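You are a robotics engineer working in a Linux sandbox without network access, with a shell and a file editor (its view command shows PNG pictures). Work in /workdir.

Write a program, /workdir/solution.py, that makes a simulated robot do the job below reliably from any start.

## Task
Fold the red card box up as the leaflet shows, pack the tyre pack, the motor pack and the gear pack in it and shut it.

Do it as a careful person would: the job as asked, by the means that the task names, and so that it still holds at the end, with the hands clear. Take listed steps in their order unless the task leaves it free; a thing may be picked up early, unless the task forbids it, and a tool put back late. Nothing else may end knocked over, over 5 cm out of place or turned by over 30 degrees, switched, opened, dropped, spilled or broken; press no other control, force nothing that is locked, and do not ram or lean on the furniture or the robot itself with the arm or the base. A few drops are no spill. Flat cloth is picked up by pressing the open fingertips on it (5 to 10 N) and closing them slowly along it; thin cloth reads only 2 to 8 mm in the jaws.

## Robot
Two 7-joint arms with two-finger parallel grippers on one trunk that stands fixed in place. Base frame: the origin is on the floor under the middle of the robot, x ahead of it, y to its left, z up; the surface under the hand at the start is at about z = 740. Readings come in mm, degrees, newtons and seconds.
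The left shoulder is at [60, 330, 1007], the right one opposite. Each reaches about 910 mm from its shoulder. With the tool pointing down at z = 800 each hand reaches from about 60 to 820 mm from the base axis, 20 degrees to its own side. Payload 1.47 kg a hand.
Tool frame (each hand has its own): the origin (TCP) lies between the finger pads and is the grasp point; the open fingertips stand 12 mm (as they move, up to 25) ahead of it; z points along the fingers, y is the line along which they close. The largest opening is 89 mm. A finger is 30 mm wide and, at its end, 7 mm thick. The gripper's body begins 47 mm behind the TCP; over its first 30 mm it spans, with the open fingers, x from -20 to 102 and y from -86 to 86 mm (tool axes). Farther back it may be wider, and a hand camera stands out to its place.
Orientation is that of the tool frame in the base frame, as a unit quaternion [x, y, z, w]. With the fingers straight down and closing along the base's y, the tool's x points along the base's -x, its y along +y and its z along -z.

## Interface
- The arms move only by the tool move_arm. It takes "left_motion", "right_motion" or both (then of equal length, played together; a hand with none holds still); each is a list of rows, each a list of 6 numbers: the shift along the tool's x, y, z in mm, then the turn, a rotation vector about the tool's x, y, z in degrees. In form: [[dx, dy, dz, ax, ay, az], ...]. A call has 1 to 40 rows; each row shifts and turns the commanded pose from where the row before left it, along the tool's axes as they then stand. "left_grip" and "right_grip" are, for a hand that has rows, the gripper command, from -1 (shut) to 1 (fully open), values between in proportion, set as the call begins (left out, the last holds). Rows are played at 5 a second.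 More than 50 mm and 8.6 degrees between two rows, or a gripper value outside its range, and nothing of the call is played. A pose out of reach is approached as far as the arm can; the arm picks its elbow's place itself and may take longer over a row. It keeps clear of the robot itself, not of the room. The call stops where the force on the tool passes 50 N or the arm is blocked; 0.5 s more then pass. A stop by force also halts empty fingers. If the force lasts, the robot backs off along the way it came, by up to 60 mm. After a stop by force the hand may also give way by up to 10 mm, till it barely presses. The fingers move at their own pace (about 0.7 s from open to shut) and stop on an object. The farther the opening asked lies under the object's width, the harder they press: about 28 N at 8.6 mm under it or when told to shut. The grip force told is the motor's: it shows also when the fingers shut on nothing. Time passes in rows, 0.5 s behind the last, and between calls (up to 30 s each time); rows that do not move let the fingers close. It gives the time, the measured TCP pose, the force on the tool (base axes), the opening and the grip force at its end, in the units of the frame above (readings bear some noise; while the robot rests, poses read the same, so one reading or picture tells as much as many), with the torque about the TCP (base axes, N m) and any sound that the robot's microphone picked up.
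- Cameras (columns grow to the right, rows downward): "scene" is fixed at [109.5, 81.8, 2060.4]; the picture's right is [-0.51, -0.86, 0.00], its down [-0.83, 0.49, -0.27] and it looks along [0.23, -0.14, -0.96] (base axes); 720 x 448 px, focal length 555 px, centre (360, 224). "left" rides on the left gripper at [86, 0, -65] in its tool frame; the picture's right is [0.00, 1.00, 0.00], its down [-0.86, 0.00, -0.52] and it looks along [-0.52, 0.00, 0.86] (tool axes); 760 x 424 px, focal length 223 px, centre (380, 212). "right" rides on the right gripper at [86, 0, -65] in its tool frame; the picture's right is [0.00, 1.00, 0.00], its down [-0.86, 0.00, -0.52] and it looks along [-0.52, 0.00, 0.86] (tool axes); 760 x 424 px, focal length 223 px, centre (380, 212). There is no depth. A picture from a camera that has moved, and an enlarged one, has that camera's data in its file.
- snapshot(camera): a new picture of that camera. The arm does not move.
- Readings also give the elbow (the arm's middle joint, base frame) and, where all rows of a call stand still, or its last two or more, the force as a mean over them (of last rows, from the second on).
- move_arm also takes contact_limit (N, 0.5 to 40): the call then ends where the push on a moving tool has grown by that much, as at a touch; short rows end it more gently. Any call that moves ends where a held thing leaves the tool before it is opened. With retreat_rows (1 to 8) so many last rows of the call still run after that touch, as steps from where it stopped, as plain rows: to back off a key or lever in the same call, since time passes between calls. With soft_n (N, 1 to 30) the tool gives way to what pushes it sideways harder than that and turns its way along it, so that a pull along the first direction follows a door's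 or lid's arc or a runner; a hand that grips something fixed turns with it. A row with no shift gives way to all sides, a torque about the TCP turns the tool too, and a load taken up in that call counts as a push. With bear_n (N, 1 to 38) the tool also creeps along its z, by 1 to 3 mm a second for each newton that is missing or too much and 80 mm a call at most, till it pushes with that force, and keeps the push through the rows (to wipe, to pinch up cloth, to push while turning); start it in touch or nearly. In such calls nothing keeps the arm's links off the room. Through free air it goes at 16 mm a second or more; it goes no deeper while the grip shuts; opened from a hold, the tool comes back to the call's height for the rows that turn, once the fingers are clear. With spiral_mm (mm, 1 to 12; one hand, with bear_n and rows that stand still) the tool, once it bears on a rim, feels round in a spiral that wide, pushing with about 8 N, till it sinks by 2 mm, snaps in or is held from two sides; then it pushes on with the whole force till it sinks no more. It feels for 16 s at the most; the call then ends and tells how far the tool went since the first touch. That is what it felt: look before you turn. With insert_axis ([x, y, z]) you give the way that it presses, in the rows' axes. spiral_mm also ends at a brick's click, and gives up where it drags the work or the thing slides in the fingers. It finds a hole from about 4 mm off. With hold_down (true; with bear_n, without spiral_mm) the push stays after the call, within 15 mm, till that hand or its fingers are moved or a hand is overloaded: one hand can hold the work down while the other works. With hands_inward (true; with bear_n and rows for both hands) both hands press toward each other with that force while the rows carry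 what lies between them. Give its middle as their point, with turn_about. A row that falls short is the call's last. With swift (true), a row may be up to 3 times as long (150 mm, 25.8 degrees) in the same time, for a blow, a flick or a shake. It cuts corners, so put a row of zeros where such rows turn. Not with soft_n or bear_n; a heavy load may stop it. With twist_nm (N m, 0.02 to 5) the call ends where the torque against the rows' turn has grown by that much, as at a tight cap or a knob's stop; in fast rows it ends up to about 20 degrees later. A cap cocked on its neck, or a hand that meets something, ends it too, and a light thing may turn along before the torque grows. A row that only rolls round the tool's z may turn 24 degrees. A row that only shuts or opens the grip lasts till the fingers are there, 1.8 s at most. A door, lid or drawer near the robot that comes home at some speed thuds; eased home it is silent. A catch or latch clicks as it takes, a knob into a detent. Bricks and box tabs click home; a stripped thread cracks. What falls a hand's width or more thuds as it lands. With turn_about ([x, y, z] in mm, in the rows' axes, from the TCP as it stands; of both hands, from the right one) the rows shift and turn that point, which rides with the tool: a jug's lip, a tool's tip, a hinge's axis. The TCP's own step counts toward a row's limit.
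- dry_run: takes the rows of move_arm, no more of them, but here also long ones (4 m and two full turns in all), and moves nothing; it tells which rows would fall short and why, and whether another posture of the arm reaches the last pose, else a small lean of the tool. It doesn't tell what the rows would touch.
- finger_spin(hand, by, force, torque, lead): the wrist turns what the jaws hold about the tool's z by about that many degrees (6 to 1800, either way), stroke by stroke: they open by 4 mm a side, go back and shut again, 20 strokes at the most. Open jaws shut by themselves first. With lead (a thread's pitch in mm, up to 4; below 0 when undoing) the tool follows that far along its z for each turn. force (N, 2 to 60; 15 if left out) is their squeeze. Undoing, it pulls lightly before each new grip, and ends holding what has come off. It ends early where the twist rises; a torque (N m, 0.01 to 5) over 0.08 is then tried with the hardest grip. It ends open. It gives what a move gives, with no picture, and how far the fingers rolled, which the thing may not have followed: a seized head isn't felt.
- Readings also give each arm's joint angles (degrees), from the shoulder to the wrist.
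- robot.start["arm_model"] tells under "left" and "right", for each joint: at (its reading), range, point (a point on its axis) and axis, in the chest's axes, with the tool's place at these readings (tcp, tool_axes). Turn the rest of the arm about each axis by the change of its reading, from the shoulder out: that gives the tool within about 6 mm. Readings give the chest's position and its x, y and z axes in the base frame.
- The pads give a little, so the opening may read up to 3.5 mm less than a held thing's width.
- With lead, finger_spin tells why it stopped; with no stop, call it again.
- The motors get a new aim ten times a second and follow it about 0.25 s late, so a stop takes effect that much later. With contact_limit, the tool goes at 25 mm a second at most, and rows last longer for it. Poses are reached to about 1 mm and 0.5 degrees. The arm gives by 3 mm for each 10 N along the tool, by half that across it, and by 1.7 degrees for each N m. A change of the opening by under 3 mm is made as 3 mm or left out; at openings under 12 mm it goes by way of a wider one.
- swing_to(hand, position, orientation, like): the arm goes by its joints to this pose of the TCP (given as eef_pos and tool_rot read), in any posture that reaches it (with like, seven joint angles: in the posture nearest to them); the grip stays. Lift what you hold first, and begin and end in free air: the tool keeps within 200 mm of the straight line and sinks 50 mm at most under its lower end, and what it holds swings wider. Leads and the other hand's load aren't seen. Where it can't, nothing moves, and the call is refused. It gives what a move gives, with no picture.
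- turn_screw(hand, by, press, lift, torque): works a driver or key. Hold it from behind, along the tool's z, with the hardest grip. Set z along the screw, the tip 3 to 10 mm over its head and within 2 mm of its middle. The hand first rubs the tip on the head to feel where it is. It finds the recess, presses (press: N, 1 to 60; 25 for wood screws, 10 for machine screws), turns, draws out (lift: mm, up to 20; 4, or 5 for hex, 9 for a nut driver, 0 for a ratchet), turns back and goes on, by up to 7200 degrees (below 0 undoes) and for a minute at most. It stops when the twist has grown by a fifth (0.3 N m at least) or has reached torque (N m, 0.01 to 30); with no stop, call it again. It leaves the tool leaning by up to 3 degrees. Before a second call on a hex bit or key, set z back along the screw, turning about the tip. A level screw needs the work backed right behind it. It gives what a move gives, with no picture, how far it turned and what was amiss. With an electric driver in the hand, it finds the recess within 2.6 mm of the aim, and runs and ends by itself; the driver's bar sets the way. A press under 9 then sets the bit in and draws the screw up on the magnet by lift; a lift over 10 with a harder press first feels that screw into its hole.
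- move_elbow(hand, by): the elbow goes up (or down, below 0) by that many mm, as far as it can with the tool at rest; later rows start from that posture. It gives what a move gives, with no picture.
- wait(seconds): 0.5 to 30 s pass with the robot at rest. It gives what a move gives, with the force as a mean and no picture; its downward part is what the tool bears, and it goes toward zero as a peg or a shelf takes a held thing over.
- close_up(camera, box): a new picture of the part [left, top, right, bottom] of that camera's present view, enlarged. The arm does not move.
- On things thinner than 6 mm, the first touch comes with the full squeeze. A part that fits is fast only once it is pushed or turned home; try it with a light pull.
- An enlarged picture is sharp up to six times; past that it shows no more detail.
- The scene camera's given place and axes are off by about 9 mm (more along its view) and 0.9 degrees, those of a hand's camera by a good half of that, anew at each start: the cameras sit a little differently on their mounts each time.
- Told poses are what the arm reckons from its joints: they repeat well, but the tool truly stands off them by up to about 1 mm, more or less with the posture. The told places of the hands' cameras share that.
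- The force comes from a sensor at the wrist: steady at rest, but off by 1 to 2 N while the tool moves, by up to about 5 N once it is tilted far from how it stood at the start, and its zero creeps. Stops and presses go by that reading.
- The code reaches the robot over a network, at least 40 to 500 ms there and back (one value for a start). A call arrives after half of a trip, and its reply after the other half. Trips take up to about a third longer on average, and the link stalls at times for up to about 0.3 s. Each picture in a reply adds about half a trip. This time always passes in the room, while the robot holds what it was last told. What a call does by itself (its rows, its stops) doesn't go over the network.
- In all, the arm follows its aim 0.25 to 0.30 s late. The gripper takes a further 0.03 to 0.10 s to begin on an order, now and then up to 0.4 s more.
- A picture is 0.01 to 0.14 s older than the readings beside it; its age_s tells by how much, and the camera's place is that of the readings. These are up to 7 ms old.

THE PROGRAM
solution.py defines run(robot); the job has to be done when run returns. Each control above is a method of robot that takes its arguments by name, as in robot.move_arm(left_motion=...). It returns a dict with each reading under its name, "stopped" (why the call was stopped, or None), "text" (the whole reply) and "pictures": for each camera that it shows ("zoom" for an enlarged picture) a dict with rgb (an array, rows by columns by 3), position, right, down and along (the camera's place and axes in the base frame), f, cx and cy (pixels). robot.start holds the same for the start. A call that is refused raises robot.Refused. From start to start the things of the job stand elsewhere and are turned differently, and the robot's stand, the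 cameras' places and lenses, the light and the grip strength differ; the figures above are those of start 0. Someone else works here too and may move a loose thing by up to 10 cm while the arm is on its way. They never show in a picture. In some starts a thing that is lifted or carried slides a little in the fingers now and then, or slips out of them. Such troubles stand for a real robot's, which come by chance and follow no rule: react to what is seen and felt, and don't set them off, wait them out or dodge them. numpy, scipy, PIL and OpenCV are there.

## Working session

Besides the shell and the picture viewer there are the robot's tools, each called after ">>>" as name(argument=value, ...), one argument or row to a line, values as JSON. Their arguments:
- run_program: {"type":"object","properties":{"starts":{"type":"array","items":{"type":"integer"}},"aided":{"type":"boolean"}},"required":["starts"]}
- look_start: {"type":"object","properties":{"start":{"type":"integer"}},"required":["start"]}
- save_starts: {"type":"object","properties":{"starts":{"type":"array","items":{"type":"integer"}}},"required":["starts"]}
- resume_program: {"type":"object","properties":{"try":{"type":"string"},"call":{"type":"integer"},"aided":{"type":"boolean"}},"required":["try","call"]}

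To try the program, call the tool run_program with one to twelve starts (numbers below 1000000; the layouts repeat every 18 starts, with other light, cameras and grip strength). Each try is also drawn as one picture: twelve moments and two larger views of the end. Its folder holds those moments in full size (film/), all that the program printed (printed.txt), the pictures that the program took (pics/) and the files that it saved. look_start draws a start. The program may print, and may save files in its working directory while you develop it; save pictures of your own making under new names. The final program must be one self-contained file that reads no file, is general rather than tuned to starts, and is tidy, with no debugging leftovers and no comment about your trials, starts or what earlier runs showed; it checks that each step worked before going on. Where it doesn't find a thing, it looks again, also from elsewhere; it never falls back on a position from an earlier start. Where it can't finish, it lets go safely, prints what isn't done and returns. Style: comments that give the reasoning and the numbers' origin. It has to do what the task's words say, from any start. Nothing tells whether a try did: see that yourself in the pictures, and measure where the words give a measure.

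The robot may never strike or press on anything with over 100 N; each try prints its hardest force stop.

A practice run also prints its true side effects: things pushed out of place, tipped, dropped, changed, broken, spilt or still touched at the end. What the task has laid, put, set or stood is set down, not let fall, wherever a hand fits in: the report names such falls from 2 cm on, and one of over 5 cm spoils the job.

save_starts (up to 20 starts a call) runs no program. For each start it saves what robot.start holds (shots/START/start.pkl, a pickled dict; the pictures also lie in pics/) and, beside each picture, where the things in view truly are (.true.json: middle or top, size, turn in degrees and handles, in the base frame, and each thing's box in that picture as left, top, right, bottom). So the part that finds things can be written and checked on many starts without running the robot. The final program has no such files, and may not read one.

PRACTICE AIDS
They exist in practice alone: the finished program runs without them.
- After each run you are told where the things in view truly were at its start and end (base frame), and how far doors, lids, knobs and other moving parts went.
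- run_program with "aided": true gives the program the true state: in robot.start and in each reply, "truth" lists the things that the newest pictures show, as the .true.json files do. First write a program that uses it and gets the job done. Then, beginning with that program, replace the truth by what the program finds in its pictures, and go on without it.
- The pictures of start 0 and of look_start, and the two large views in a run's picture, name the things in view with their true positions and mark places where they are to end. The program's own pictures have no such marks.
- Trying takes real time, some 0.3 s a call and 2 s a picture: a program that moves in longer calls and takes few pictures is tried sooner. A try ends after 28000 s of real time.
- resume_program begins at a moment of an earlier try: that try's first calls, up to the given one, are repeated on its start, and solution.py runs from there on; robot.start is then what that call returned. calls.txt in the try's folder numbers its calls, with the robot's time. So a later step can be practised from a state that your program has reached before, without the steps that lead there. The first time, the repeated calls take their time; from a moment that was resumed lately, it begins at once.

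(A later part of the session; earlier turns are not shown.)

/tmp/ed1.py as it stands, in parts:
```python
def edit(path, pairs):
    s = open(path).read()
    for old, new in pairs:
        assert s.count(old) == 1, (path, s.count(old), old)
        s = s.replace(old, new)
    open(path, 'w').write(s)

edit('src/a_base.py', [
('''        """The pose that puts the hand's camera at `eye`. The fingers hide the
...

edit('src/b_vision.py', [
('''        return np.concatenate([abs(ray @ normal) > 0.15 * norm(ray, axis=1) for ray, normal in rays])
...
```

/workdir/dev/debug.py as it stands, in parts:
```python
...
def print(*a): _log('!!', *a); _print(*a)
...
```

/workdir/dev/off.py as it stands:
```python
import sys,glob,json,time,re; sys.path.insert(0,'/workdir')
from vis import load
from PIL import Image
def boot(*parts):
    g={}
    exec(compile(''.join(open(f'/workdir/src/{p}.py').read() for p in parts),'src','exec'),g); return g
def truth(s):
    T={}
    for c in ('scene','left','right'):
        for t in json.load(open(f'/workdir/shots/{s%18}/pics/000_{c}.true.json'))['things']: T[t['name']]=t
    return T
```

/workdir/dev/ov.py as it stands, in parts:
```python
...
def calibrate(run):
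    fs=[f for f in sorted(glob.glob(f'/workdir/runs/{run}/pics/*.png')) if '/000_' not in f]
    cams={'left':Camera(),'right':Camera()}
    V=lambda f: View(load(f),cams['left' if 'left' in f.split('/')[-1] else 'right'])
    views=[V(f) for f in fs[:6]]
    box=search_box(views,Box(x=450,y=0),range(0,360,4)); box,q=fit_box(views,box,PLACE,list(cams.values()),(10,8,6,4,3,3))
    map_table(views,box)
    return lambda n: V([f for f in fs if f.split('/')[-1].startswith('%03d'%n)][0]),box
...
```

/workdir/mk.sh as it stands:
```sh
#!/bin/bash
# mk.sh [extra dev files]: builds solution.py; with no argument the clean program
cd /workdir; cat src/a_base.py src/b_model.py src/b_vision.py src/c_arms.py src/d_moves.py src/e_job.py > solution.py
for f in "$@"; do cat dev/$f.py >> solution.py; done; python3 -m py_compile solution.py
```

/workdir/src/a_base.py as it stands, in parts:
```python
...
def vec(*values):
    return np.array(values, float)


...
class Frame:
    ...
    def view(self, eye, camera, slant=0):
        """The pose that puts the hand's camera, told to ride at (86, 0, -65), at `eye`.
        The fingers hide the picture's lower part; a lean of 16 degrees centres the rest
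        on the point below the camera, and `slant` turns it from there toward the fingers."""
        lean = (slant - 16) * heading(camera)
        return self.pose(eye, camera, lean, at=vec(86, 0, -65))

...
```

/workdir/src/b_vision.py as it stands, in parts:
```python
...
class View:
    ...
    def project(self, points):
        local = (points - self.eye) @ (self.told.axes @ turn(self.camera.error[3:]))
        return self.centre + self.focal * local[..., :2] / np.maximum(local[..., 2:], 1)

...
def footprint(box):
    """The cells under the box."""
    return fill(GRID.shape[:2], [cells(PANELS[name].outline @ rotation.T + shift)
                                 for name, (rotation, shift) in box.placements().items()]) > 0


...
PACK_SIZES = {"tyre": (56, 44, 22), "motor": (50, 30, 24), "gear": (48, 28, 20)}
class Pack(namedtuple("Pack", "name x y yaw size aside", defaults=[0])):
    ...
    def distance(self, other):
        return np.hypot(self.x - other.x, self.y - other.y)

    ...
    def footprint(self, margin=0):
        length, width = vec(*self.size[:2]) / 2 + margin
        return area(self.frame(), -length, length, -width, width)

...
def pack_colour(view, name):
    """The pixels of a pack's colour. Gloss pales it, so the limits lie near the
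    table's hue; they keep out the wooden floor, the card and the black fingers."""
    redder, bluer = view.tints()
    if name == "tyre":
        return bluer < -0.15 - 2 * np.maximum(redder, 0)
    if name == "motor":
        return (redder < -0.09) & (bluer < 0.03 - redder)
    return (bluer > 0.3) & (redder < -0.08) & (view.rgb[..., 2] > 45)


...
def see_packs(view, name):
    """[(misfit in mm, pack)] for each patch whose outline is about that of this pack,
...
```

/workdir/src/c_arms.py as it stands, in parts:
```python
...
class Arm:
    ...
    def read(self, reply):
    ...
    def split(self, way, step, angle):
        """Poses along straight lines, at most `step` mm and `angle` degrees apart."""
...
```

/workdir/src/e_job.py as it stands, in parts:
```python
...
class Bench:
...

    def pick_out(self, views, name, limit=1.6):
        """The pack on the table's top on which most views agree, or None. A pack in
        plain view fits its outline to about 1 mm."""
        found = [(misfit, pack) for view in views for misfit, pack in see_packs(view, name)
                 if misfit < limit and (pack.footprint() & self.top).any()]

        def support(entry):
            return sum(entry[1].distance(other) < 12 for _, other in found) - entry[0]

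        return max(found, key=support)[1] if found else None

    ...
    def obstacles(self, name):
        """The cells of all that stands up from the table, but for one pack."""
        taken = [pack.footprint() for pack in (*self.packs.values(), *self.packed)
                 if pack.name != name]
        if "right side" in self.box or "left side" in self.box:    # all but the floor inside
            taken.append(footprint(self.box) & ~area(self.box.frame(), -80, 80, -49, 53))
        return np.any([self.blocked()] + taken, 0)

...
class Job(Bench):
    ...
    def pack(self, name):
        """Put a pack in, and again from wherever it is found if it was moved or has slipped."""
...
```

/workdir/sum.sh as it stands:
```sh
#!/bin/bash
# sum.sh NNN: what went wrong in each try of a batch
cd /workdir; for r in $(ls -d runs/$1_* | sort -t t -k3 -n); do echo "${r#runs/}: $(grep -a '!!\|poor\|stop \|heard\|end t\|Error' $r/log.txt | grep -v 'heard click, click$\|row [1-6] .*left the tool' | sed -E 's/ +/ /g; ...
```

>>> run_program(
  starts=[6111,27,45,74,84,88],
  aided=true,
)

```text
start 6111: the program ran to its end; ended at 1187 s after 525 calls; force stops 0; side effects: none; picture: runs/057_start6111/film.png
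truly, at the start (base frame, mm): red card box middle [398.0, -93.0, 741.0], turned -64.0 degrees; tyre pack middle [282.0, -302.0, 751.0], turned -93.0 degrees; red card box inside top [399.0, -92.0, 743.0], turned -64.0 degrees; motor pack middle [270.0, 148.0, 752.0], turned 17.0 degrees; gear pack middle [612.0, 160.0, 750.0], turned 124.0 degrees; red card box left lid wing middle [499.0, 66.0, 741.0], turned to 0.0 degrees (shut 90.0, open 0.0); red card box left back ear middle [423.0, 39.0, 741.0], turned to 0.0 degrees (shut 90.0, open 0.0); red card box left side middle [350.0, 3.0, 741.0], turned to 0.0 degrees (shut 90.0, open 0.0); red card box right front ear middle [370.0, -226.0, 741.0], turned to -0.0 degrees (shut 90.0, open 0.0); red card box right side middle [446.0, -189.0, 741.0], turned to 0.0 degrees (shut 90.0, open 0.0); red card box lid middle [540.0, -22.0, 741.0], turned to -0.0 degrees (shut 90.0, open 0.0); red card box back wall middle [472.0, -56.0, 741.0], turned to -0.0 degrees (shut 90.0, open 0.0); red card box front wall middle [324.0, -129.0, 741.0], turned to -0.0 degrees (shut 90.0, open 0.0); red card box lid flap middle [605.0, 11.0, 741.0], turned to 0.0 degrees (shut 90.0, open 0.0); red card box wall top middle [303.0, -140.0, 741.0], turned to -0.0 degrees (shut 90.0, open 0.0); red card box right back ear middle [519.0, -152.0, 741.0], turned to 0.0 degrees (shut 90.0, open 0.0)
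truly, at the end (base frame, mm): red card box middle [375.0, 0.0, 741.0], turned -90.0 degrees; tyre pack middle [376.0, -43.0, 754.0], turned -180.0 degrees; red card box inside top [376.0, 0.0, 743.0], turned -90.0 degrees; motor pack middle [376.0, 5.0, 755.0], turned 1.0 degrees; gear pack middle [375.0, 49.0, 753.0], turned -179.0 degrees; red thumb nut middle [440.0, 487.0, 791.0], turned -90.0 degrees; scrap tray middle [420.0, 350.0, 751.0], turned -93.0 degrees; drive gear middle [440.0, 528.0, 764.0], turned -84.0 degrees; gearbox cover middle [440.0, 555.0, 767.0], turned -90.0 degrees; red card box left side middle [374.0, 87.0, 762.0], turned to 89.0 degrees (shut 90.0, open 0.0); red card box right side middle [375.0, -86.0, 762.0], turned to 90.1 degrees (shut 90.0, open 0.0); red card box left lid wing middle [379.0, 81.0, 768.0], turned to 95.3 degrees (shut 90.0, open 0.0); red card box right lid wing middle [379.0, -80.0, 768.0], turned to 94.8 degrees (shut 90.0, open 0.0); leaflet middle [648.0, 555.0, 873.0], turned -90.0 degrees; red card box left back ear middle [433.0, 64.0, 762.0], turned to 89.2 degrees (shut 90.0, open 0.0); red card box right back ear middle [433.0, -63.0, 762.0], turned to 89.3 degrees (shut 90.0, open 0.0)
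truly, parts that move: red card box left lid wing turns from 90 (shut) to 0 (open) degrees: 0 at the start, 0 to 161.1 on the way, 95.3 at the end; red card box left back ear turns from 90 (shut) to 0 (open) degrees: 0 at the start, -29.7 to 144.9 on the way, 89.2 at the end; red card box left side turns from 90 (shut) to 0 (open) degrees: 0 at the start, 0 to 146.9 on the way, 89 at the end; red card box right front ear turns from 90 (shut) to 0 (open) degrees: -0 at the start, -27.9 to 145.8 on the way, 89.5 at the end; red card box right side turns from 90 (shut) to 0 (open) degrees: 0 at the start, 0 to 146.3 on the way, 90.1 at the end; red card box lid turns from 90 (shut) to 0 (open) degrees: -0 at the start, -0.3 to 92.9 on the way, 92.9 at the end; red card box back wall turns from 90 (shut) to 0 (open) degrees: -0 at the start, -0.4 to 90.6 on the way, 86.9 at the end; red card box front wall turns from 90 (shut) to 0 (open) degrees: -0 at the start, -0 to 90.8 on the way, 89.3 at the end
folding the back wall: the right hand was stopped: stopped in row 11 (right hand): the held thing left the tool; the commanded pose is now the measured one

start 27: the program ran to its end; ended at 1029 s after 507 calls; force stops 0; side effects: none; picture: runs/057_start27/film.png
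truly, at the start (base frame, mm): red card box middle [398.0, -93.0, 741.0], turned -64.0 degrees; tyre pack middle [282.0, -302.0, 751.0], turned -93.0 degrees; red card box inside top [399.0, -92.0, 743.0], turned -64.0 degrees; motor pack middle [270.0, 148.0, 752.0], turned 17.0 degrees; gear pack middle [612.0, 160.0, 750.0], turned 124.0 degrees; red card box right side middle [446.0, -189.0, 741.0], turned to 0.0 degrees (shut 90.0, open 0.0); red card box right front ear middle [370.0, -226.0, 741.0], turned to -0.0 degrees (shut 90.0, open 0.0); red card box left lid wing middle [499.0, 66.0, 741.0], turned to 0.0 degrees (shut 90.0, open 0.0); red card box left back ear middle [423.0, 39.0, 741.0], turned to 0.0 degrees (shut 90.0, open 0.0); red card box right back ear middle [519.0, -152.0, 741.0], turned to 0.0 degrees (shut 90.0, open 0.0); red card box left side middle [350.0, 3.0, 741.0], turned to 0.0 degrees (shut 90.0, open 0.0); red card box front wall middle [324.0, -129.0, 741.0], turned to -0.0 degrees (shut 90.0, open 0.0); red card box wall top middle [303.0, -140.0, 741.0], turned to -0.0 degrees (shut 90.0, open 0.0); red card box lid middle [540.0, -22.0, 741.0], turned to -0.0 degrees (shut 90.0, open 0.0); red card box inner wall middle [282.0, -151.0, 741.0], turned to 0.0 degrees (shut 90.0, open 0.0); red card box back wall middle [472.0, -56.0, 741.0], turned to -0.0 degrees (shut 90.0, open 0.0)
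truly, at the end (base frame, mm): red card box middle [374.0, 0.0, 741.0], turned -90.0 degrees; tyre pack middle [375.0, -41.0, 754.0], turned 178.0 degrees; red card box inside top [375.0, 0.0, 743.0], turned -90.0 degrees; motor pack middle [376.0, 6.0, 755.0], turned 0.0 degrees; gear pack middle [376.0, 50.0, 753.0], turned 179.0 degrees; scrap tray middle [420.0, 350.0, 751.0], turned -93.0 degrees; red card box right side middle [373.0, -86.0, 762.0], turned to 90.0 degrees (shut 90.0, open 0.0); red card box left side middle [374.0, 87.0, 762.0], turned to 89.8 degrees (shut 90.0, open 0.0); red card box left lid wing middle [379.0, 81.0, 768.0], turned to 94.4 degrees (shut 90.0, open 0.0); red card box right lid wing middle [378.0, -80.0, 768.0], turned to 95.9 degrees (shut 90.0, open 0.0); leaflet middle [648.0, 555.0, 873.0], turned -90.0 degrees; red card box right back ear middle [432.0, -63.0, 762.0], turned to 89.3 degrees (shut 90.0, open 0.0); red card box left back ear middle [433.0, 63.0, 762.0], turned to 89.3 degrees (shut 90.0, open 0.0); red card box wall top middle [315.0, 1.0, 783.0], turned to 81.2 degrees (shut 90.0, open 0.0)
truly, parts that move: red card box right side turns from 90 (shut) to 0 (open) degrees: 0 at the start, 0 to 146.5 on the way, 90 at the end; red card box right front ear turns from 90 (shut) to 0 (open) degrees: -0 at the start, -28 to 145 on the way, 89.5 at the end; red card box left lid wing turns from 90 (shut) to 0 (open) degrees: 0 at the start, 0 to 159.6 on the way, 94.4 at the end; red card box left back ear turns from 90 (shut) to 0 (open) degrees: 0 at the start, -34.6 to 144.8 on the way, 89.3 at the end; red card box right back ear turns from 90 (shut) to 0 (open) degrees: 0 at the start, -27.9 to 145.3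 on the way, 89.3 at the end; red card box left side turns from 90 (shut) to 0 (open) degrees: 0 at the start, 0 to 147.9 on the way, 89.8 at the end; red card box front wall turns from 90 (shut) to 0 (open) degrees: -0 at the start, -0 to 90.7 on the way, 89.3 at the end; red card box wall top turns from 90 (shut) to 0 (open) degrees: -0 at the start, -0 to 98 on the way, 81.2 at the end

start 45: the program ran to its end; ended at 1165 s after 538 calls; force stops 0; side effects: none; picture: runs/057_start45/film.png
truly, at the start (base frame, mm): red card box middle [398.0, -93.0, 741.0], turned -64.0 degrees; tyre pack middle [282.0, -302.0, 751.0], turned -93.0 degrees; red card box inside top [399.0, -92.0, 743.0], turned -64.0 degrees; motor pack middle [270.0, 148.0, 752.0], turned 17.0 degrees; gear pack middle [612.0, 160.0, 750.0], turned 124.0 degrees; red card box left lid wing middle [499.0, 66.0, 741.0], turned to 0.0 degrees (shut 90.0, open 0.0); red card box left back ear middle [423.0, 39.0, 741.0], turned to 0.0 degrees (shut 90.0, open 0.0); red card box right side middle [446.0, -189.0, 741.0], turned to 0.0 degrees (shut 90.0, open 0.0); red card box right front ear middle [370.0, -226.0, 741.0], turned to -0.0 degrees (shut 90.0, open 0.0); red card box left side middle [350.0, 3.0, 741.0], turned to 0.0 degrees (shut 90.0, open 0.0); red card box right back ear middle [519.0, -152.0, 741.0], turned to 0.0 degrees (shut 90.0, open 0.0); red card box lid middle [540.0, -22.0, 741.0], turned to -0.0 degrees (shut 90.0, open 0.0); red card box front wall middle [324.0, -129.0, 741.0], turned to -0.0 degrees (shut 90.0, open 0.0); red card box back wall middle [472.0, -56.0, 741.0], turned to -0.0 degrees (shut 90.0, open 0.0); red card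 box wall top middle [303.0, -140.0, 741.0], turned to -0.0 degrees (shut 90.0, open 0.0); red card box lid flap middle [605.0, 11.0, 741.0], turned to 0.0 degrees (shut 90.0, open 0.0)
truly, at the end (base frame, mm): red card box middle [374.0, 0.0, 741.0], turned -91.0 degrees; tyre pack middle [375.0, -42.0, 754.0], turned 179.0 degrees; red card box inside top [376.0, 0.0, 743.0], turned -91.0 degrees; motor pack middle [377.0, 7.0, 755.0], turned -1.0 degrees; gear pack middle [377.0, 51.0, 753.0], turned 179.0 degrees; red thumb nut middle [440.0, 487.0, 791.0], turned -90.0 degrees; scrap tray middle [420.0, 350.0, 751.0], turned -93.0 degrees; drive gear middle [440.0, 528.0, 764.0], turned -84.0 degrees; gearbox cover middle [440.0, 555.0, 767.0], turned -90.0 degrees; red card box right side middle [373.0, -87.0, 762.0], turned to 90.0 degrees (shut 90.0, open 0.0); red card box left side middle [375.0, 86.0, 762.0], turned to 90.5 degrees (shut 90.0, open 0.0); red card box right lid wing middle [378.0, -81.0, 768.0], turned to 94.9 degrees (shut 90.0, open 0.0); red card box left lid wing middle [380.0, 81.0, 768.0], turned to 94.6 degrees (shut 90.0, open 0.0); leaflet middle [648.0, 555.0, 873.0], turned -90.0 degrees; red card box right back ear middle [432.0, -64.0, 762.0], turned to 89.3 degrees (shut 90.0, open 0.0); red card box left back ear middle [433.0, 62.0, 762.0], turned to 89.3 degrees (shut 90.0, open 0.0)
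truly, parts that move: red card box left lid wing turns from 90 (shut) to 0 (open) degrees: 0 at the start, 0 to 159.8 on the way, 94.6 at the end; red card box left back ear turns from 90 (shut) to 0 (open) degrees: 0 at the start, -40.9 to 145.4 on the way, 89.3 at the end; red card box right side turns from 90 (shut) to 0 (open) degrees: 0 at the start, 0 to 146.4 on the way, 90 at the end; red card box right front ear turns from 90 (shut) to 0 (open) degrees: -0 at the start, -27.9 to 145.1 on the way, 89.5 at the end; red card box left side turns from 90 (shut) to 0 (open) degrees: 0 at the start, 0 to 149.4 on the way, 90.5 at the end; red card box right back ear turns from 90 (shut) to 0 (open) degrees: 0 at the start, -27.9 to 144.6 on the way, 89.3 at the end; red card box lid turns from 90 (shut) to 0 (open) degrees: -0 at the start, -0.1 to 92.9 on the way, 92.8 at the end; red card box front wall turns from 90 (shut) to 0 (open) degrees: -0 at the start, -0 to 90.7 on the way, 89.3 at the end
packing the motor pack: it is not where it was
packing the motor pack: it is not where it was

start 74: the program ran to its end; ended at 1065 s after 527 calls; force stops 0; side effects: none; picture: runs/057_start74/film.png
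truly, at the start (base frame, mm): red card box middle [350.0, 24.0, 741.0], turned -51.0 degrees; tyre pack middle [430.0, -174.0, 751.0], turned -137.0 degrees; red card box inside top [351.0, 25.0, 743.0], turned -51.0 degrees; motor pack middle [513.0, 294.0, 752.0], turned 91.0 degrees; gear pack middle [280.0, 208.0, 750.0], turned -172.0 degrees; red card box right side middle [416.0, -60.0, 741.0], turned to 0.0 degrees (shut 90.0, open 0.0); red card box right front ear middle [351.0, -112.0, 741.0], turned to -0.0 degrees (shut 90.0, open 0.0); red card box right back ear middle [480.0, -9.0, 741.0], turned to 0.0 degrees (shut 90.0, open 0.0); red card box right lid wing middle [537.0, 49.0, 741.0], turned to 0.0 degrees (shut 90.0, open 0.0); red card box front wall middle [285.0, -28.0, 741.0], turned to -0.0 degrees (shut 90.0, open 0.0); scrap tray middle [420.0, 400.0, 751.0], turned -93.0 degrees; red card box back wall middle [414.0, 75.0, 741.0], turned to -0.0 degrees (shut 90.0, open 0.0); red card box wall top middle [267.0, -43.0, 741.0], turned to -0.0 degrees (shut 90.0, open 0.0); red card box left lid wing middle [415.0, 200.0, 741.0], turned to 0.0 degrees (shut 90.0, open 0.0); red card box inner wall middle [248.0, -57.0, 741.0], turned to 0.0 degrees (shut 90.0, open 0.0); red thumb nut middle [440.0, 537.0, 791.0], turned -90.0 degrees
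truly, at the end (base frame, mm): red card box middle [374.0, 0.0, 741.0], turned -90.0 degrees; tyre pack middle [375.0, -45.0, 754.0], turned 180.0 degrees; red card box inside top [375.0, 0.0, 743.0], turned -90.0 degrees; motor pack middle [374.0, 6.0, 755.0], turned 180.0 degrees; gear pack middle [375.0, 49.0, 753.0], turned -180.0 degrees; scrap tray middle [420.0, 400.0, 751.0], turned -93.0 degrees; red thumb nut middle [440.0, 537.0, 791.0], turned -90.0 degrees; drive gear middle [440.0, 578.0, 764.0], turned -84.0 degrees; gearbox cover middle [440.0, 605.0, 767.0], turned -90.0 degrees; red card box right side middle [373.0, -86.0, 762.0], turned to 90.2 degrees (shut 90.0, open 0.0); red card box left side middle [374.0, 87.0, 762.0], turned to 89.4 degrees (shut 90.0, open 0.0); red card box right lid wing middle [378.0, -80.0, 768.0], turned to 95.8 degrees (shut 90.0, open 0.0); red card box left lid wing middle [379.0, 81.0, 768.0], turned to 95.6 degrees (shut 90.0, open 0.0); red card box right back ear middle [432.0, -63.0, 762.0], turned to 89.3 degrees (shut 90.0, open 0.0); red card box left back ear middle [433.0, 63.0, 762.0], turned to 89.3 degrees (shut 90.0, open 0.0); leaflet middle [648.0, 605.0, 873.0], turned -90.0 degrees
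truly, parts that move: red card box right side turns from 90 (shut) to 0 (open) degrees: 0 at the start, 0 to 146.4 on the way, 90.2 at the end; red card box right front ear turns from 90 (shut) to 0 (open) degrees: -0 at the start, -27.9 to 144.3 on the way, 89.5 at the end; red card box right back ear turns from 90 (shut) to 0 (open) degrees: 0 at the start, -27.9 to 145.3 on the way, 89.3 at the end; red card box right lid wing turns from 90 (shut) to 0 (open) degrees: 0 at the start, 0 to 162 on the way, 95.8 at the end; red card box front wall turns from 90 (shut) to 0 (open) degrees: -0 at the start, -0 to 90.7 on the way, 89.3 at the end; red card box back wall turns from 90 (shut) to 0 (open) degrees: -0 at the start, -0.4 to 90.6 on the way, 86.9 at the end; red card box wall top turns from 90 (shut) to 0 (open) degrees: -0 at the start, -0 to 98.6 on the way, 81.6 at the end; red card box left lid wing turns from 90 (shut) to 0 (open) degrees: 0 at the start, 0 to 161.8 on the way, 95.6 at the end
packing the tyre pack: the fingers missed it
packing the motor pack: it slipped out of the fingers

start 84: the program ran to its end; ended at 962 s after 496 calls; force stops 0; side effects: none; picture: runs/057_start84/film.png
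truly, at the start (base frame, mm): red card box middle [455.0, 74.0, 741.0], turned 133.0 degrees; tyre pack middle [393.0, -196.0, 751.0], turned -173.0 degrees; red card box inside top [453.0, 73.0, 743.0], turned 133.0 degrees; motor pack middle [335.0, 266.0, 752.0], turned 13.0 degrees; gear pack middle [371.0, 335.0, 750.0], turned -58.0 degrees; red card box lid middle [338.0, -35.0, 741.0], turned to -0.0 degrees (shut 90.0, open 0.0); red card box back wall middle [395.0, 17.0, 741.0], turned to -0.0 degrees (shut 90.0, open 0.0); red card box left lid wing middle [403.0, -108.0, 741.0], turned to 0.0 degrees (shut 90.0, open 0.0); red card box left back ear middle [468.0, -60.0, 741.0], turned to 0.0 degrees (shut 90.0, open 0.0); scrap tray middle [420.0, 450.0, 751.0], turned -93.0 degrees; red card box lid flap middle [285.0, -85.0, 741.0], turned to 0.0 degrees (shut 90.0, open 0.0); red card box right lid wing middle [270.0, 34.0, 741.0], turned to 0.0 degrees (shut 90.0, open 0.0); red card box left side middle [528.0, -5.0, 741.0], turned to 0.0 degrees (shut 90.0, open 0.0); red card box right front ear middle [443.0, 209.0, 741.0], turned to -0.0 degrees (shut 90.0, open 0.0); red card box right back ear middle [322.0, 96.0, 741.0], turned to 0.0 degrees (shut 90.0, open 0.0); red thumb nut middle [440.0, 587.0, 791.0], turned -90.0 degrees
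truly, at the end (base frame, mm): red card box middle [373.0, 2.0, 741.0], turned -90.0 degrees; tyre pack middle [376.0, -38.0, 754.0], turned -180.0 degrees; red card box inside top [375.0, 2.0, 743.0], turned -90.0 degrees; motor pack middle [375.0, 6.0, 755.0], turned 1.0 degrees; gear pack middle [374.0, 51.0, 753.0], turned 0.0 degrees; scrap tray middle [420.0, 450.0, 751.0], turned -93.0 degrees; red thumb nut middle [440.0, 587.0, 791.0], turned -90.0 degrees; drive gear middle [440.0, 628.0, 764.0], turned -84.0 degrees; gearbox cover middle [440.0, 655.0, 767.0], turned -90.0 degrees; red card box left side middle [373.0, 89.0, 762.0], turned to 89.0 degrees (shut 90.0, open 0.0); red card box left lid wing middle [377.0, 82.0, 768.0], turned to 95.8 degrees (shut 90.0, open 0.0); red card box right side middle [374.0, -84.0, 762.0], turned to 90.6 degrees (shut 90.0, open 0.0); red card box right lid wing middle [378.0, -78.0, 768.0], turned to 96.7 degrees (shut 90.0, open 0.0); red card box left back ear middle [431.0, 66.0, 762.0], turned to 89.2 degrees (shut 90.0, open 0.0); red card box right back ear middle [432.0, -61.0, 762.0], turned to 89.3 degrees (shut 90.0, open 0.0); red card box wall top middle [315.0, 1.0, 783.0], turned to 82.1 degrees (shut 90.0, open 0.0)
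truly, parts that move: red card box lid turns from 90 (shut) to 0 (open) degrees: -0 at the start, -0.1 to 92.9 on the way, 92.9 at the end; red card box back wall turns from 90 (shut) to 0 (open) degrees: -0 at the start, -0.4 to 90.6 on the way, 86.9 at the end; red card box left lid wing turns from 90 (shut) to 0 (open) degrees: 0 at the start, 0 to 162.1 on the way, 95.8 at the end; red card box left back ear turns from 90 (shut) to 0 (open) degrees: 0 at the start, -27.6 to 144.8 on the way, 89.2 at the end; red card box lid flap turns from 90 (shut) to 0 (open) degrees: 0 at the start, 0 to 100.1 on the way, 85.9 at the end; red card box right lid wing turns from 90 (shut) to 0 (open) degrees: 0 at the start, 0 to 163.1 on the way, 96.7 at the end; red card box left side turns from 90 (shut) to 0 (open) degrees: 0 at the start, 0 to 145.8 on the way, 89 at the end; red card box right front ear turns from 90 (shut) to 0 (open) degrees: -0 at the start, -51.9 to 144 on the way, 89.5 at the end

start 88: the program ran to its end; ended at 1004 s after 494 calls; force stops 0; side effects: none; picture: runs/057_start88/film.png
truly, at the start (base frame, mm): red card box middle [375.0, 10.0, 741.0], turned -71.0 degrees; tyre pack middle [380.0, -249.0, 751.0], turned 63.0 degrees; red card box inside top [377.0, 10.0, 743.0], turned -71.0 degrees; motor pack middle [495.0, 251.0, 752.0], turned 93.0 degrees; gear pack middle [331.0, 227.0, 750.0], turned 88.0 degrees; scrap tray middle [420.0, 350.0, 751.0], turned -93.0 degrees; red thumb nut middle [440.0, 487.0, 791.0], turned -90.0 degrees; red card box left lid wing middle [497.0, 154.0, 741.0], turned to 0.0 degrees (shut 90.0, open 0.0); red card box left back ear middle [418.0, 137.0, 741.0], turned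 to 0.0 degrees (shut 90.0, open 0.0); red card box right side middle [409.0, -92.0, 741.0], turned to 0.0 degrees (shut 90.0, open 0.0); red card box right back ear middle [487.0, -65.0, 741.0], turned to 0.0 degrees (shut 90.0, open 0.0); red card box right front ear middle [330.0, -118.0, 741.0], turned to -0.0 degrees (shut 90.0, open 0.0); red card box left side middle [340.0, 111.0, 741.0], turned to 0.0 degrees (shut 90.0, open 0.0); drive gear middle [440.0, 528.0, 764.0], turned -84.0 degrees; red card box right lid wing middle [559.0, -30.0, 741.0], turned to 0.0 degrees (shut 90.0, open 0.0); red card box back wall middle [453.0, 36.0, 741.0], turned to -0.0 degrees (shut 90.0, open 0.0)
truly, at the end (base frame, mm): red card box middle [362.0, 1.0, 741.0], turned -90.0 degrees; tyre pack middle [364.0, -42.0, 754.0], turned 0.0 degrees; red card box inside top [364.0, 1.0, 743.0], turned -90.0 degrees; motor pack middle [363.0, 9.0, 755.0], turned 180.0 degrees; gear pack middle [363.0, 47.0, 753.0], turned 0.0 degrees; red thumb nut middle [440.0, 487.0, 791.0], turned -90.0 degrees; scrap tray middle [420.0, 350.0, 751.0], turned -93.0 degrees; drive gear middle [440.0, 528.0, 764.0], turned -84.0 degrees; gearbox cover middle [440.0, 555.0, 767.0], turned -90.0 degrees; red card box left side middle [362.0, 88.0, 762.0], turned to 89.0 degrees (shut 90.0, open 0.0); red card box left lid wing middle [367.0, 82.0, 768.0], turned to 93.9 degrees (shut 90.0, open 0.0); red card box right side middle [362.0, -85.0, 762.0], turned to 90.4 degrees (shut 90.0, open 0.0); red card box right lid wing middle [366.0, -80.0, 768.0], turned to 95.0 degrees (shut 90.0, open 0.0); leaflet middle [648.0, 555.0, 873.0], turned -90.0 degrees; red card box left back ear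 middle [421.0, 64.0, 762.0], turned to 89.2 degrees (shut 90.0, open 0.0); red card box right back ear middle [420.0, -62.0, 762.0], turned to 89.3 degrees (shut 90.0, open 0.0)
truly, parts that move: red card box left lid wing turns from 90 (shut) to 0 (open) degrees: 0 at the start, 0 to 158.9 on the way, 93.9 at the end; red card box left back ear turns from 90 (shut) to 0 (open) degrees: 0 at the start, -35.6 to 145.6 on the way, 89.2 at the end; red card box right side turns from 90 (shut) to 0 (open) degrees: 0 at the start, 0 to 149 on the way, 90.4 at the end; red card box right back ear turns from 90 (shut) to 0 (open) degrees: 0 at the start, -39.1 to 144.9 on the way, 89.3 at the end; red card box right front ear turns from 90 (shut) to 0 (open) degrees: -0 at the start, -39.1 to 144.1 on the way, 89.5 at the end; red card box left side turns from 90 (shut) to 0 (open) degrees: 0 at the start, 0 to 148.2 on the way, 89 at the end; red card box right lid wing turns from 90 (shut) to 0 (open) degrees: 0 at the start, 0 to 160.5 on the way, 95 at the end; red card box back wall turns from 90 (shut) to 0 (open) degrees: -0 at the start, -0.4 to 90.6 on the way, 86.9 at the end
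```

```bash
cd /workdir; ./sum.sh 057; grep -a -h "took\|put " runs/057_start6111/log.txt runs/057_start27/log.txt | grep -v == | cut -c1-140; grep -a -B3 -A6 "not where" runs/057_start45/log.txt | cut -c1-130; grep -a -h "took" runs/057_start45/log.txt | cut -c1-140;  grep -a "motor\|mopa" runs/057_start45/trace.txt | cut -c1-150 | tail -8
```

```text
057_start27: [507] end t=1029 FINAL fron=89 lid=93 inne=98 back=87 flap=86|
057_start45: [442] !! packing the motor pack: it is not where it was|[450] !! packing the motor pack: it is not where it was|[538] end t=1165 FINAL lid=93 fron=89 back=87 flap=86 inne=97|
057_start74: [398] !! packing the tyre pack: the fingers missed it|[436] stop  9 (left hand): the held thing left the tool|[438] !! packing the motor pack: it slipped out of the fingers|[527] end t=1065 FINAL fron=89 back=87 inne=98 lid=93 flap=86|
057_start84: [462] poor fit 0.55 379 -1 270 err [-0.8 0.2 0.3]|[496] end t=962 FINAL lid=93 back=87 flap=86 fron=89 inne=97|
057_start88: [494] end t=1004 FINAL back=87 fron=89 lid=93 flap=86 inne=97|
057_start6111: [279] stop  11 (right hand): the held thing left the tool|[279] !! folding the back wall: the right hand was stopped:  11 (right hand): the held thing left the tool|[525] end t=1187 FINAL lid=93 back=87 fron=89 flap=86 inne=98|
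[20]   took motor left (270, -15) gap 50.0 [270.4 148.5  17.9] err [ 0.4 -0.5 -0.1]
[27]   put motor [268. 208.   0.] true ([268.0, 208.0, 752.0], 0.0, 0)
[34]   took gear left (90, 0) gap 48.1 [611.  159.7 124.8] err [-0.  -0.3 -0.2]
[41]   put gear [612. 200.   0.] true ([613.0, 201.0, 750.0], -180.0, 0)
[424]   took tyre right (270, -15) gap 55.1 [ 281.6 -302.6   89.2] err [-0.4  0.4  0.2]
[435]   put tyre [381.2 -43.1 360.3] true ([381.0, -43.0, 754.0], -180.0, 0)
[447]   took motor left (90, -15) gap 50.0 [268.2 208.1 179.7] err [-0.8  1.1 -0.3]
[458]   put motor [380.9   4.9 360.4] true ([381.0, 5.0, 755.0], 1.0, 0)
[470]   took gear left (90, 0) gap 48.1 [612.5 200.4 180.9] err [-0.5 -0.6 -0.1]
[481]   put gear [380.8  48.1 360.3] true ([381.0, 49.0, 753.0], -180.0, 0)
[20]   took motor left (270, -15) gap 50.0 [270.2 148.9  20. ] err [ 0.2 -0.1  0. ]
[27]   put motor [268. 208.   0.] true ([268.0, 208.0, 752.0], 0.0, 0)
[34]   took gear left (90, 0) gap 47.9 [611.3 159.9 124.4] err [-0.7 -0.1 -0.6]
[41]   put gear [612. 200.   0.] true ([612.0, 200.0, 750.0], -180.0, 0)
[407]   took tyre right (270, -15) gap 56.1 [ 282.6 -301.6   89.3] err [0.6 0.4 1.3]
[418]   put tyre [381.3 -41.9 359.8] true ([381.0, -41.0, 754.0], 179.0, 0)
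[430]   took motor left (90, -15) gap 50.0 [268.4 208.6 181.3] err [-0.6  0.6  0.3]
[441]   put motor [381.8   5.4 360. ] true ([382.0, 5.0, 755.0], 0.0, 0)
[453]   took gear left (90, 0) gap 47.9 [612.4 200.3 180.6] err [-0.6  0.3  0.6]
[464]   put gear [381.5  48.2 360. ] true ([382.0, 49.0, 753.0], 180.0, 0)
[433]   put tyre [381.9 -41.9 359.9] true ([382.0, -43.0, 754.0], 180.0, 0)
[439]   look q0.66 381 0 270 err [ 0.7  0.1 -0. ] floo=0 fron=89 top=80 inne=99 back=40 flap=51 Rsi=90 Rfrea=85(90) Rbaea=84 Rwi=9
[439] == put the motor pack in
[442] !! packing the motor pack: it is not where it was
[447]   look q0.69 380 -0 270 err [ 0.5 -0.2  0.1] floo=0 fron=89 top=80 inne=99 back=40 flap=50 Rsi=90 Rfrea=85(90) Rbaea=84 Rwi=
[450] !! packing the motor pack: it is not where it was
[455]   look q0.70 381 0 270 err [ 0.5  0.1 -0. ] floo=0 fron=89 top=80 inne=99 back=40 flap=50 Rsi=90 Rfrea=85(90) Rbaea=84 Rwi=9
[461]   took motor left (270, -15) gap 50.4 [267.7 207.2   4.9] err [-0.3  0.2  0.9]
[472]   put motor [382.5   6.1 360. ] true ([383.0, 7.0, 755.0], 0.0, 0)
[478]   look q0.80 380 1 270 err [-1.   1.6 -0.4] floo=0 fron=89 top=80 inne=99 back=40 flap=50 Rsi=89 Rfrea=85(90) Rbaea=84 Rwi=9
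[478] == put the gear pack in
[484]   took gear left (90, 0) gap 47.9 [612.7 199.3   2.3] err [-0.3 -1.7 -0.7]
[20]   took motor left (270, -15) gap 50.4 [269.9 149.5  19.4] err [-1.1  2.5 -0.6]
[34]   took gear left (90, 0) gap 47.9 [611.  159.7 124.8] err [-0.  -0.3 -0.2]
[422]   took tyre right (270, -15) gap 55.3 [ 282.  -301.9   89.1] err [-0.   0.1  0.1]
[461]   took motor left (270, -15) gap 50.4 [267.7 207.2   4.9] err [-0.3  0.2  0.9]
[484]   took gear left (90, 0) gap 47.9 [612.7 199.3   2.3] err [-0.3 -1.7 -0.7]
516 move_ l L[458.2 -25. 56.9] F[0.6 -1.2 0.3] g70.3 recabo=(379, 0, -89, 0) typa=(381, -42, -179, 0) mopa=(381, 7, 1, 0) gepa=(380, 51, -179, 0) flap
518 move_ r R[318.7 -23. 106.8] F[-1.7 0.9 2.3] g24.1 recabo=(379, 0, -90, 0) typa=(381, -42, -180, 0) mopa=(381, 8, 0, 0) gepa=(381, 51, -180, 0) lid
519 move_ r R[319.5 -23.3 100.6] F[-2.2 1.8 1.8] g24.1 mopa=(381, 7, 0, 0) gepa=(382, 51, -180, 0) lid=66 flap=83
520 move_ r R[321.5 -23.4 94.3] F[-3.3 0.7 2.3] g24.5 mopa=(382, 7, 0, 0) lid=68 flap=92
525 move_ r R[321.8 -24.1 79.6] F[1.6 -0.5 1.2] g24.1 recabo=(375, 0, -91, 0) typa=(376, -42, 179, 0) mopa=(378, 7, -1, 0) gepa=(379, 51, 179, 0) Lbae
526 move_ r R[323.6 -23.4 80.7] F[1.1 -0.1 2.7] g24.1 mopa=(377, 7, -1, 0) gepa=(378, 51, 179, 0) lid=83
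530 move_ r R[331.4 -23.9 69.8] F[-1.3 -2.8 8.9] g24.1 typa=(375, -43, 179, 0) mopa=(376, 7, -1, 0) gepa=(377, 51, 179, 0) lid=93 back=87 flap=86 Rwi=
531 wait R[331.6 -23.7 69.7] F[-0.9 -2.3 8.3] g24.1 typa=(375, -42, 179, 0) mopa=(377, 7, -1, 0)
```

```bash
cd /workdir; grep -a '^4\(3[4-9]\|4[0-9]\|5[0-9]\) ' runs/057_start45/trace.txt | cut -c1-110; ls runs/057_start45/pics | tail -40 | tr '\n' ' '; cat dev/t14.py
```

```text
434 swing r R[408.3 13.6 236.5] F[0.8 -0.3 0.2] g61.9
435 move_ r R[408.3 13.6 236.4] F[0.8 -0.4 0.2] g88.9
437 swing r R[407.8 -144. 197.5] F[0.2 -0.2 0.2] g88.9
439 swing r R[340.1 -380.3 284.3] F[0.1 0.1 0.3] g88.9
440 swing r R[382. -39.4 190. ] F[0.1 0.1 0.3] g88.9
441 move_ r R[382.1 -40.2 189.8] F[0.6 0. 0.5] g88.9
443 swing r R[409. 13.3 235.8] F[0.6 -0.2 0.3] g88.9
445 swing r R[408.5 -144.2 197.2] F[0.7 0.5 0.1] g88.9
447 swing r R[339.6 -379.8 284.4] F[0.2 -0.2 0.3] g88.9
448 swing r R[382.2 -39. 189.7] F[0.7 -0.1 0.5] g88.9
449 move_ r R[382.4 -39.2 189.9] F[0.6 0. 0.8] g88.9
451 swing r R[408.4 13.3 235.8] F[0.4 0.1 0.3] g88.9
453 swing r R[408.5 -144.4 197.2] F[0.7 -0.5 0.3] g88.9
455 swing r R[339.9 -380.1 284.7] F[0.7 0.1 0. ] g88.9
456 swing l L[266.3 203.1 189.9] F[-1. -0.1 0.3] g88.9
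457 move_ l L[266.3 203.2 189.8] F[-1.1 0.1 0.2] g88.9
459 move_ l L[267.4 200.8 78. ] F[-1. -0.5 0. ] g69.6
465_right.json 465_right.png 467_right.json 467_right.png 471_right.json 471_right.png 489_right.json 489_right.png 491_right.json 491_right.png 495_right.json 495_right.png 497_right.json 497_right.png 499_right.json 499_right.png 504_right.json 504_right.png 506_right.json 506_right.png 508_right.json 508_right.png 512_left.json 512_left.png 529_left.json 529_left.png 531_left.json 531_left.png 536_left.json 536_left.png 553_left.json 553_left.png 555_left.json 555_left.png 559_right.json 559_right.png 592_right.json 592_right.png 594_right.json 594_right.png "pack detection on the pictures of aided runs, against the trace's truth"
import sys,re
from ov import *
from multiprocessing import Pool
def one(run):
    V,_=calibrate(run)
    calls=[int(l.split()[0]) for l in open(f'/workdir/runs/{run}/calls.txt') if 'snapshot' in l]
    fs=[f for f in sorted(glob.glob(f'/workdir/runs/{run}/pics/*.png'),key=lambda f:int(f.split('/')[-1].split('_')[0])) if '/000_' not in f]
    ev=[(int(l.split()[0]),k,eval(v)) for l in open(f'/workdir/runs/{run}/trace.txt') for k,v in re.findall(r' (typa|mopa|gepa)=(\([^)]*\))',l)]
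    n=ok=side=0; bad=[]; errs=[]; fp=[]
    for i,(c,f) in enumerate(zip(calls,fs)):
        if 6<i<len(fs)-34 and i%4: continue
        num=int(f.split('/')[-1].split('_')[0]); v=V(num)
        for name in PACK_SIZES:
            e=[x for x in ev if x[1]==name[:2]+'pa']; past=[x for x in e if x[0]<=c+1]; t=(past[-1] if past else e[0])[2]
            last=e[-1][2]
            if np.hypot(t[0]-last[0],t[1]-last[1])<15 and abs(t[1])<175 and c>350 and abs(t[0]-400)<80 and 'not found' not in open(f'/workdir/runs/{run}/log.txt').read(): continue
            p=Pack(name,*t[:3],PACK_SIZES[name]); px=v.project(p.corners()); mid=px.mean(0)
            d=norm(p.frame().origin-v.eye)
            vis=px[:,0].min()>15 and px[:,0].max()<745 and px[:,1].min()>15 and px[:,1].max()<(245 if 170<mid[0]<590 else 300) and d<430
            found=[(m,q) for m,q in see_packs(v,name) if m<1.6]; side+=bool(found and min(found)[1].size!=p.size and vis); near=[q for m,q in found if q.distance(p)<12]
            fp+=[(num,name,round(q.x),round(q.y)) for m,q in found if q.distance(p)>=12]
            if vis:
                n+=1; ok+=bool(near)
                if near: errs.append(min((m,q.distance(p)) for m,q in found if q.distance(p)<12)[1])
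                else: bad.append((num,name[0]))
    print(run,'%d/%d'%(ok,n),'err %.1f max %.1f'%(np.mean(errs),np.max(errs)),"side",side,"miss",' '.join('%d%s'%b for b in bad),'fp',len(fp),fp[:3],flush=True)
runs=[r.split('/')[-1] for a in sys.argv[1:] for r in sorted(glob.glob(f'/workdir/runs/{a}*'))]
Pool(2).map(one,runs,1)
```

```bash
cd /workdir; cat dev/ov.py | head -40; cat > dev/t17.py <<'E'
import sys
from ov import *
from PIL import Image
V,_=calibrate('057_start45')
rows=[]
for n in (489,491,495):
    v=V(n)
    for name in PACK_SIZES:
        print(n,name,[(round(m,2),round(p.x),round(p.y),p.size) for m,p in see_packs(v,name)])
    im=v.rgb.copy().astype(np.uint8); o=im.copy(); o[pack_colour(v,'motor')]=(0,255,0)
    c=v.project(vec(382,-42,765)).astype(int)
    crop=lambda a:cv2.resize(a[max(0,c[1]-45):c[1]+45,c[0]-60:c[0]+60],(360,270),interpolation=cv2.INTER_NEAREST)
    rows.append(np.vstack([crop(im),crop(o)]))
Image.fromarray(np.hstack(rows)).save('/workdir/pics/a.png')
E
./mk.sh; cd dev; python3 t17.py
```

```text
from off import *
globals().update(boot('a_base','b_model','b_vision','c_arms','d_moves','e_job'))
np.set_printoptions(precision=1,suppress=True,linewidth=200)
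def calibrate(run):
    fs=[f for f in sorted(glob.glob(f'/workdir/runs/{run}/pics/*.png')) if '/000_' not in f]
    cams={'left':Camera(),'right':Camera()}
    V=lambda f: View(load(f),cams['left' if 'left' in f.split('/')[-1] else 'right'])
    views=[V(f) for f in fs[:6]]
    box=search_box(views,Box(x=450,y=0),range(0,360,4)); box,q=fit_box(views,box,PLACE,list(cams.values()),(10,8,6,4,3,3))
    map_table(views,box)
    return lambda n: V([f for f in fs if f.split('/')[-1].startswith('%03d'%n)][0]),box
def overlay(view,box,scale=2,pad=40):
    im=cv2.resize(np.clip(view.rgb,0,255).astype('u1'),None,fx=scale,fy=scale,interpolation=cv2.INTER_CUBIC); P=[]
    for name,(R,t) in box.faces(view.eye).items():
        p=(view.project(PANELS[name].outline@R.T+t)+.5)*scale; P.append(p); cv2.polylines(im,[np.round(p*8).astype('i4')],True,(0,255,255),1,cv2.LINE_AA,3)
    P=np.vstack(P); a=np.clip(P.min(0)-pad,0,None).astype(int); b=(P.max(0)+pad).astype(int)
    return im[a[1]:b[1],a[0]:b[0]]
def sheet(ims,out='/workdir/pics/a.png',cols=None):
    cols=cols or len(ims); h=max(i.shape[0] for i in ims); w=max(i.shape[1] for i in ims)
    ims=[np.pad(i,((0,h-i.shape[0]),(0,w-i.shape[1]),(0,0))) for i in ims]; ims+=[ims[0]*0]*(-len(ims)%cols)
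    Image.fromarray(np.vstack([np.hstack(ims[i:i+cols]) for i in range(0,len(ims),cols)])).save(out)

def pic_after(run,call):
    "picture numbers are not call numbers: the k-th snapshot call is the k-th picture"
    calls=[int(l.split()[0]) for l in open(f'/workdir/runs/{run}/calls.txt') if 'snapshot' in l]
    fs=[f for f in sorted(glob.glob(f'/workdir/runs/{run}/pics/*.png'),key=lambda f:int(f.split('/')[-1].split('_')[0])) if '/000_' not in f]
    return int(fs[[c>=call for c in calls].index(True)].split('/')[-1].split('_')[0])
489 tyre [(np.float64(1.55), 380, -49, (56, 44, 22)), (np.float64(1.62), 382, -42, (56, 22, 44))]
489 motor []
489 gear []
491 tyre [(np.float64(0.9), 380, -42, (56, 44, 22)), (np.float64(2.6), 382, -46, (56, 22, 44))]
491 motor [(np.float64(2.05), 383, -39, (50, 30, 24)), (np.float64(2.64), 384, -39, (50, 24, 30)), (np.float64(0.86), 382, -40, (50, 30, 24))]
491 gear []
495 tyre [(np.float64(0.75), 382, -40, (56, 44, 22)), (np.float64(2.03), 383, -46, (56, 22, 44))]
495 motor [(np.float64(0.64), 266, 209, (50, 30, 24)), (np.float64(1.6), 268, 204, (50, 24, 30))]
495 gear []
```

View /workdir/pics/a.png

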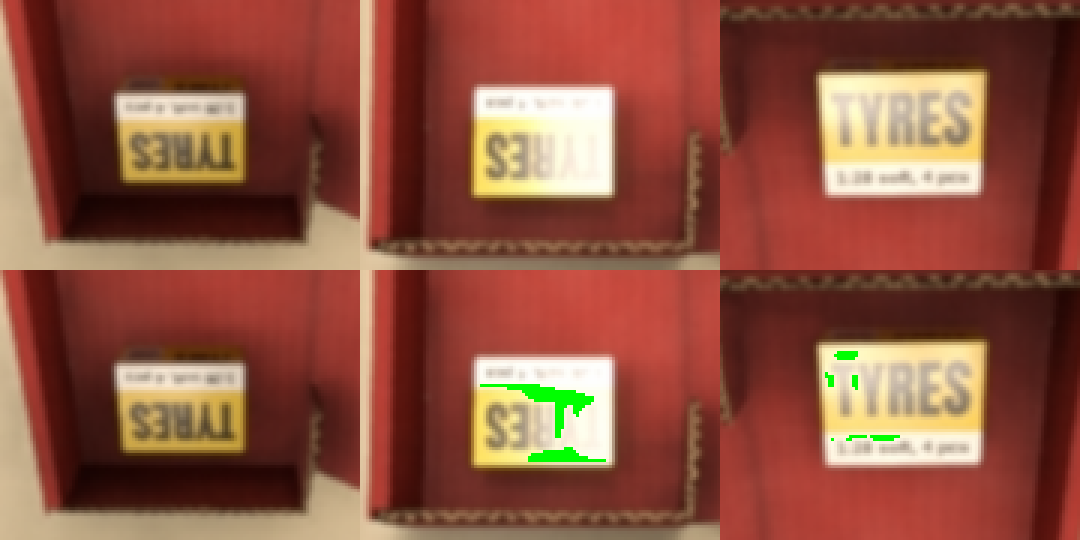

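```bash
cd /workdir; (cd dev; time python3 t14.py 057 055_start5 > /tmp/before.txt); cat > /tmp/ed5.py <<'E'
exec(open('/tmp/ed1.py').read().split("edit('src/a_base.py'")[0])
edit('src/b_vision.py', [
('''    if name == "motor":
        return (redder < -0.09) & (bluer < 0.03 - redder)
''','''    if name == "motor":    # where red is clipped at 255, yellow looks greenish too
        return (redder < -0.09) & (bluer < 0.03 - redder) & (view.rgb[..., 0] < 245)
''')])
edit('src/e_job.py', [
('''        """The pack on the table's top on which most views agree, or None. A pack in
        plain view fits its outline to about 1 mm."""
        found = [(misfit, pack) for view in views for misfit, pack in see_packs(view, name)
                 if misfit < limit and (pack.footprint() & self.top).any()]
''','''        """The pack on the table's top on which most views agree, or None. A pack in
        plain view fits its outline to about 1 mm, and it cannot lie where another does."""
        found = [(misfit, pack) for view in views for misfit, pack in see_packs(view, name)
                 if misfit < limit and (pack.footprint() & self.top).any()
                 and all(pack.distance(other) > 18 for other in self.others(name))]
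'''),
('''    def pick_out(self, views''','''    def others(self, name):
        return [pack for pack in (*self.packs.values(), *self.packed) if pack.name != name]

    def pick_out(self, views'''),
('''        taken = [pack.footprint() for pack in (*self.packs.values(), *self.packed)
                 if pack.name != name]
''','''        taken = [pack.footprint() for pack in self.others(name)]
'''),
])
E
python3 /tmp/ed5.py; (cd dev; python3 t14.py 057 055_start5 > /tmp/after.txt); sort /tmp/before.txt | cut -c1-220; echo; sort /tmp/after.txt | cut -c1-220
```

```text
055_start55 18/18 err 1.9 max 5.1 side 0 miss  fp 0 []
055_start56 15/16 err 1.6 max 3.3 side 0 miss 475m fp 2 [(475, 'motor', 514, 294), (475, 'motor', 515, 294)]
055_start57 17/18 err 1.3 max 4.2 side 0 miss 318t fp 0 []
055_start58 11/11 err 1.8 max 2.8 side 0 miss  fp 2 [(307, 'motor', 717, -663), (351, 'motor', 604, -716)]
057_start27 10/11 err 1.4 max 3.1 side 0 miss 373g fp 0 []
057_start45 10/11 err 1.3 max 2.9 side 0 miss 388g fp 2 [(491, 'motor', 382, -40), (499, 'motor', 382, -40)]
057_start6111 9/10 err 1.0 max 1.7 side 0 miss 392g fp 0 []
057_start74 14/15 err 1.9 max 2.9 side 0 miss 443t fp 1 [(443, 'tyre', 427, -206)]
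057_start84 13/13 err 1.9 max 3.3 side 0 miss  fp 0 []
057_start88 18/18 err 2.3 max 5.7 side 0 miss  fp 0 []

055_start55 18/18 err 1.9 max 5.1 side 0 miss  fp 0 []
055_start56 15/16 err 1.6 max 3.3 side 0 miss 475m fp 2 [(475, 'motor', 514, 294), (475, 'motor', 515, 294)]
055_start57 17/18 err 1.3 max 4.2 side 0 miss 318t fp 0 []
055_start58 11/11 err 1.8 max 2.8 side 0 miss  fp 2 [(307, 'motor', 717, -663), (351, 'motor', 604, -716)]
057_start27 10/11 err 1.4 max 3.1 side 0 miss 373g fp 0 []
057_start45 10/11 err 1.3 max 2.9 side 0 miss 388g fp 0 []
057_start6111 9/10 err 1.0 max 1.7 side 0 miss 392g fp 0 []
057_start74 14/15 err 1.9 max 2.9 side 0 miss 443t fp 1 [(443, 'tyre', 427, -206)]
057_start84 13/13 err 1.9 max 3.3 side 0 miss  fp 0 []
057_start88 18/18 err 2.3 max 5.7 side 0 miss  fp 0 []
real	0m41.355s
user	1m13.949s
sys	0m0.739s
```

```bash
cd /workdir; ./mk.sh; md5sum solution.py; grep -c "_log\|development" solution.py; awk 'length>100' solution.py
```

```text
b7ae7ce73c54019a821a8439d8d3915a  solution.py
0
```

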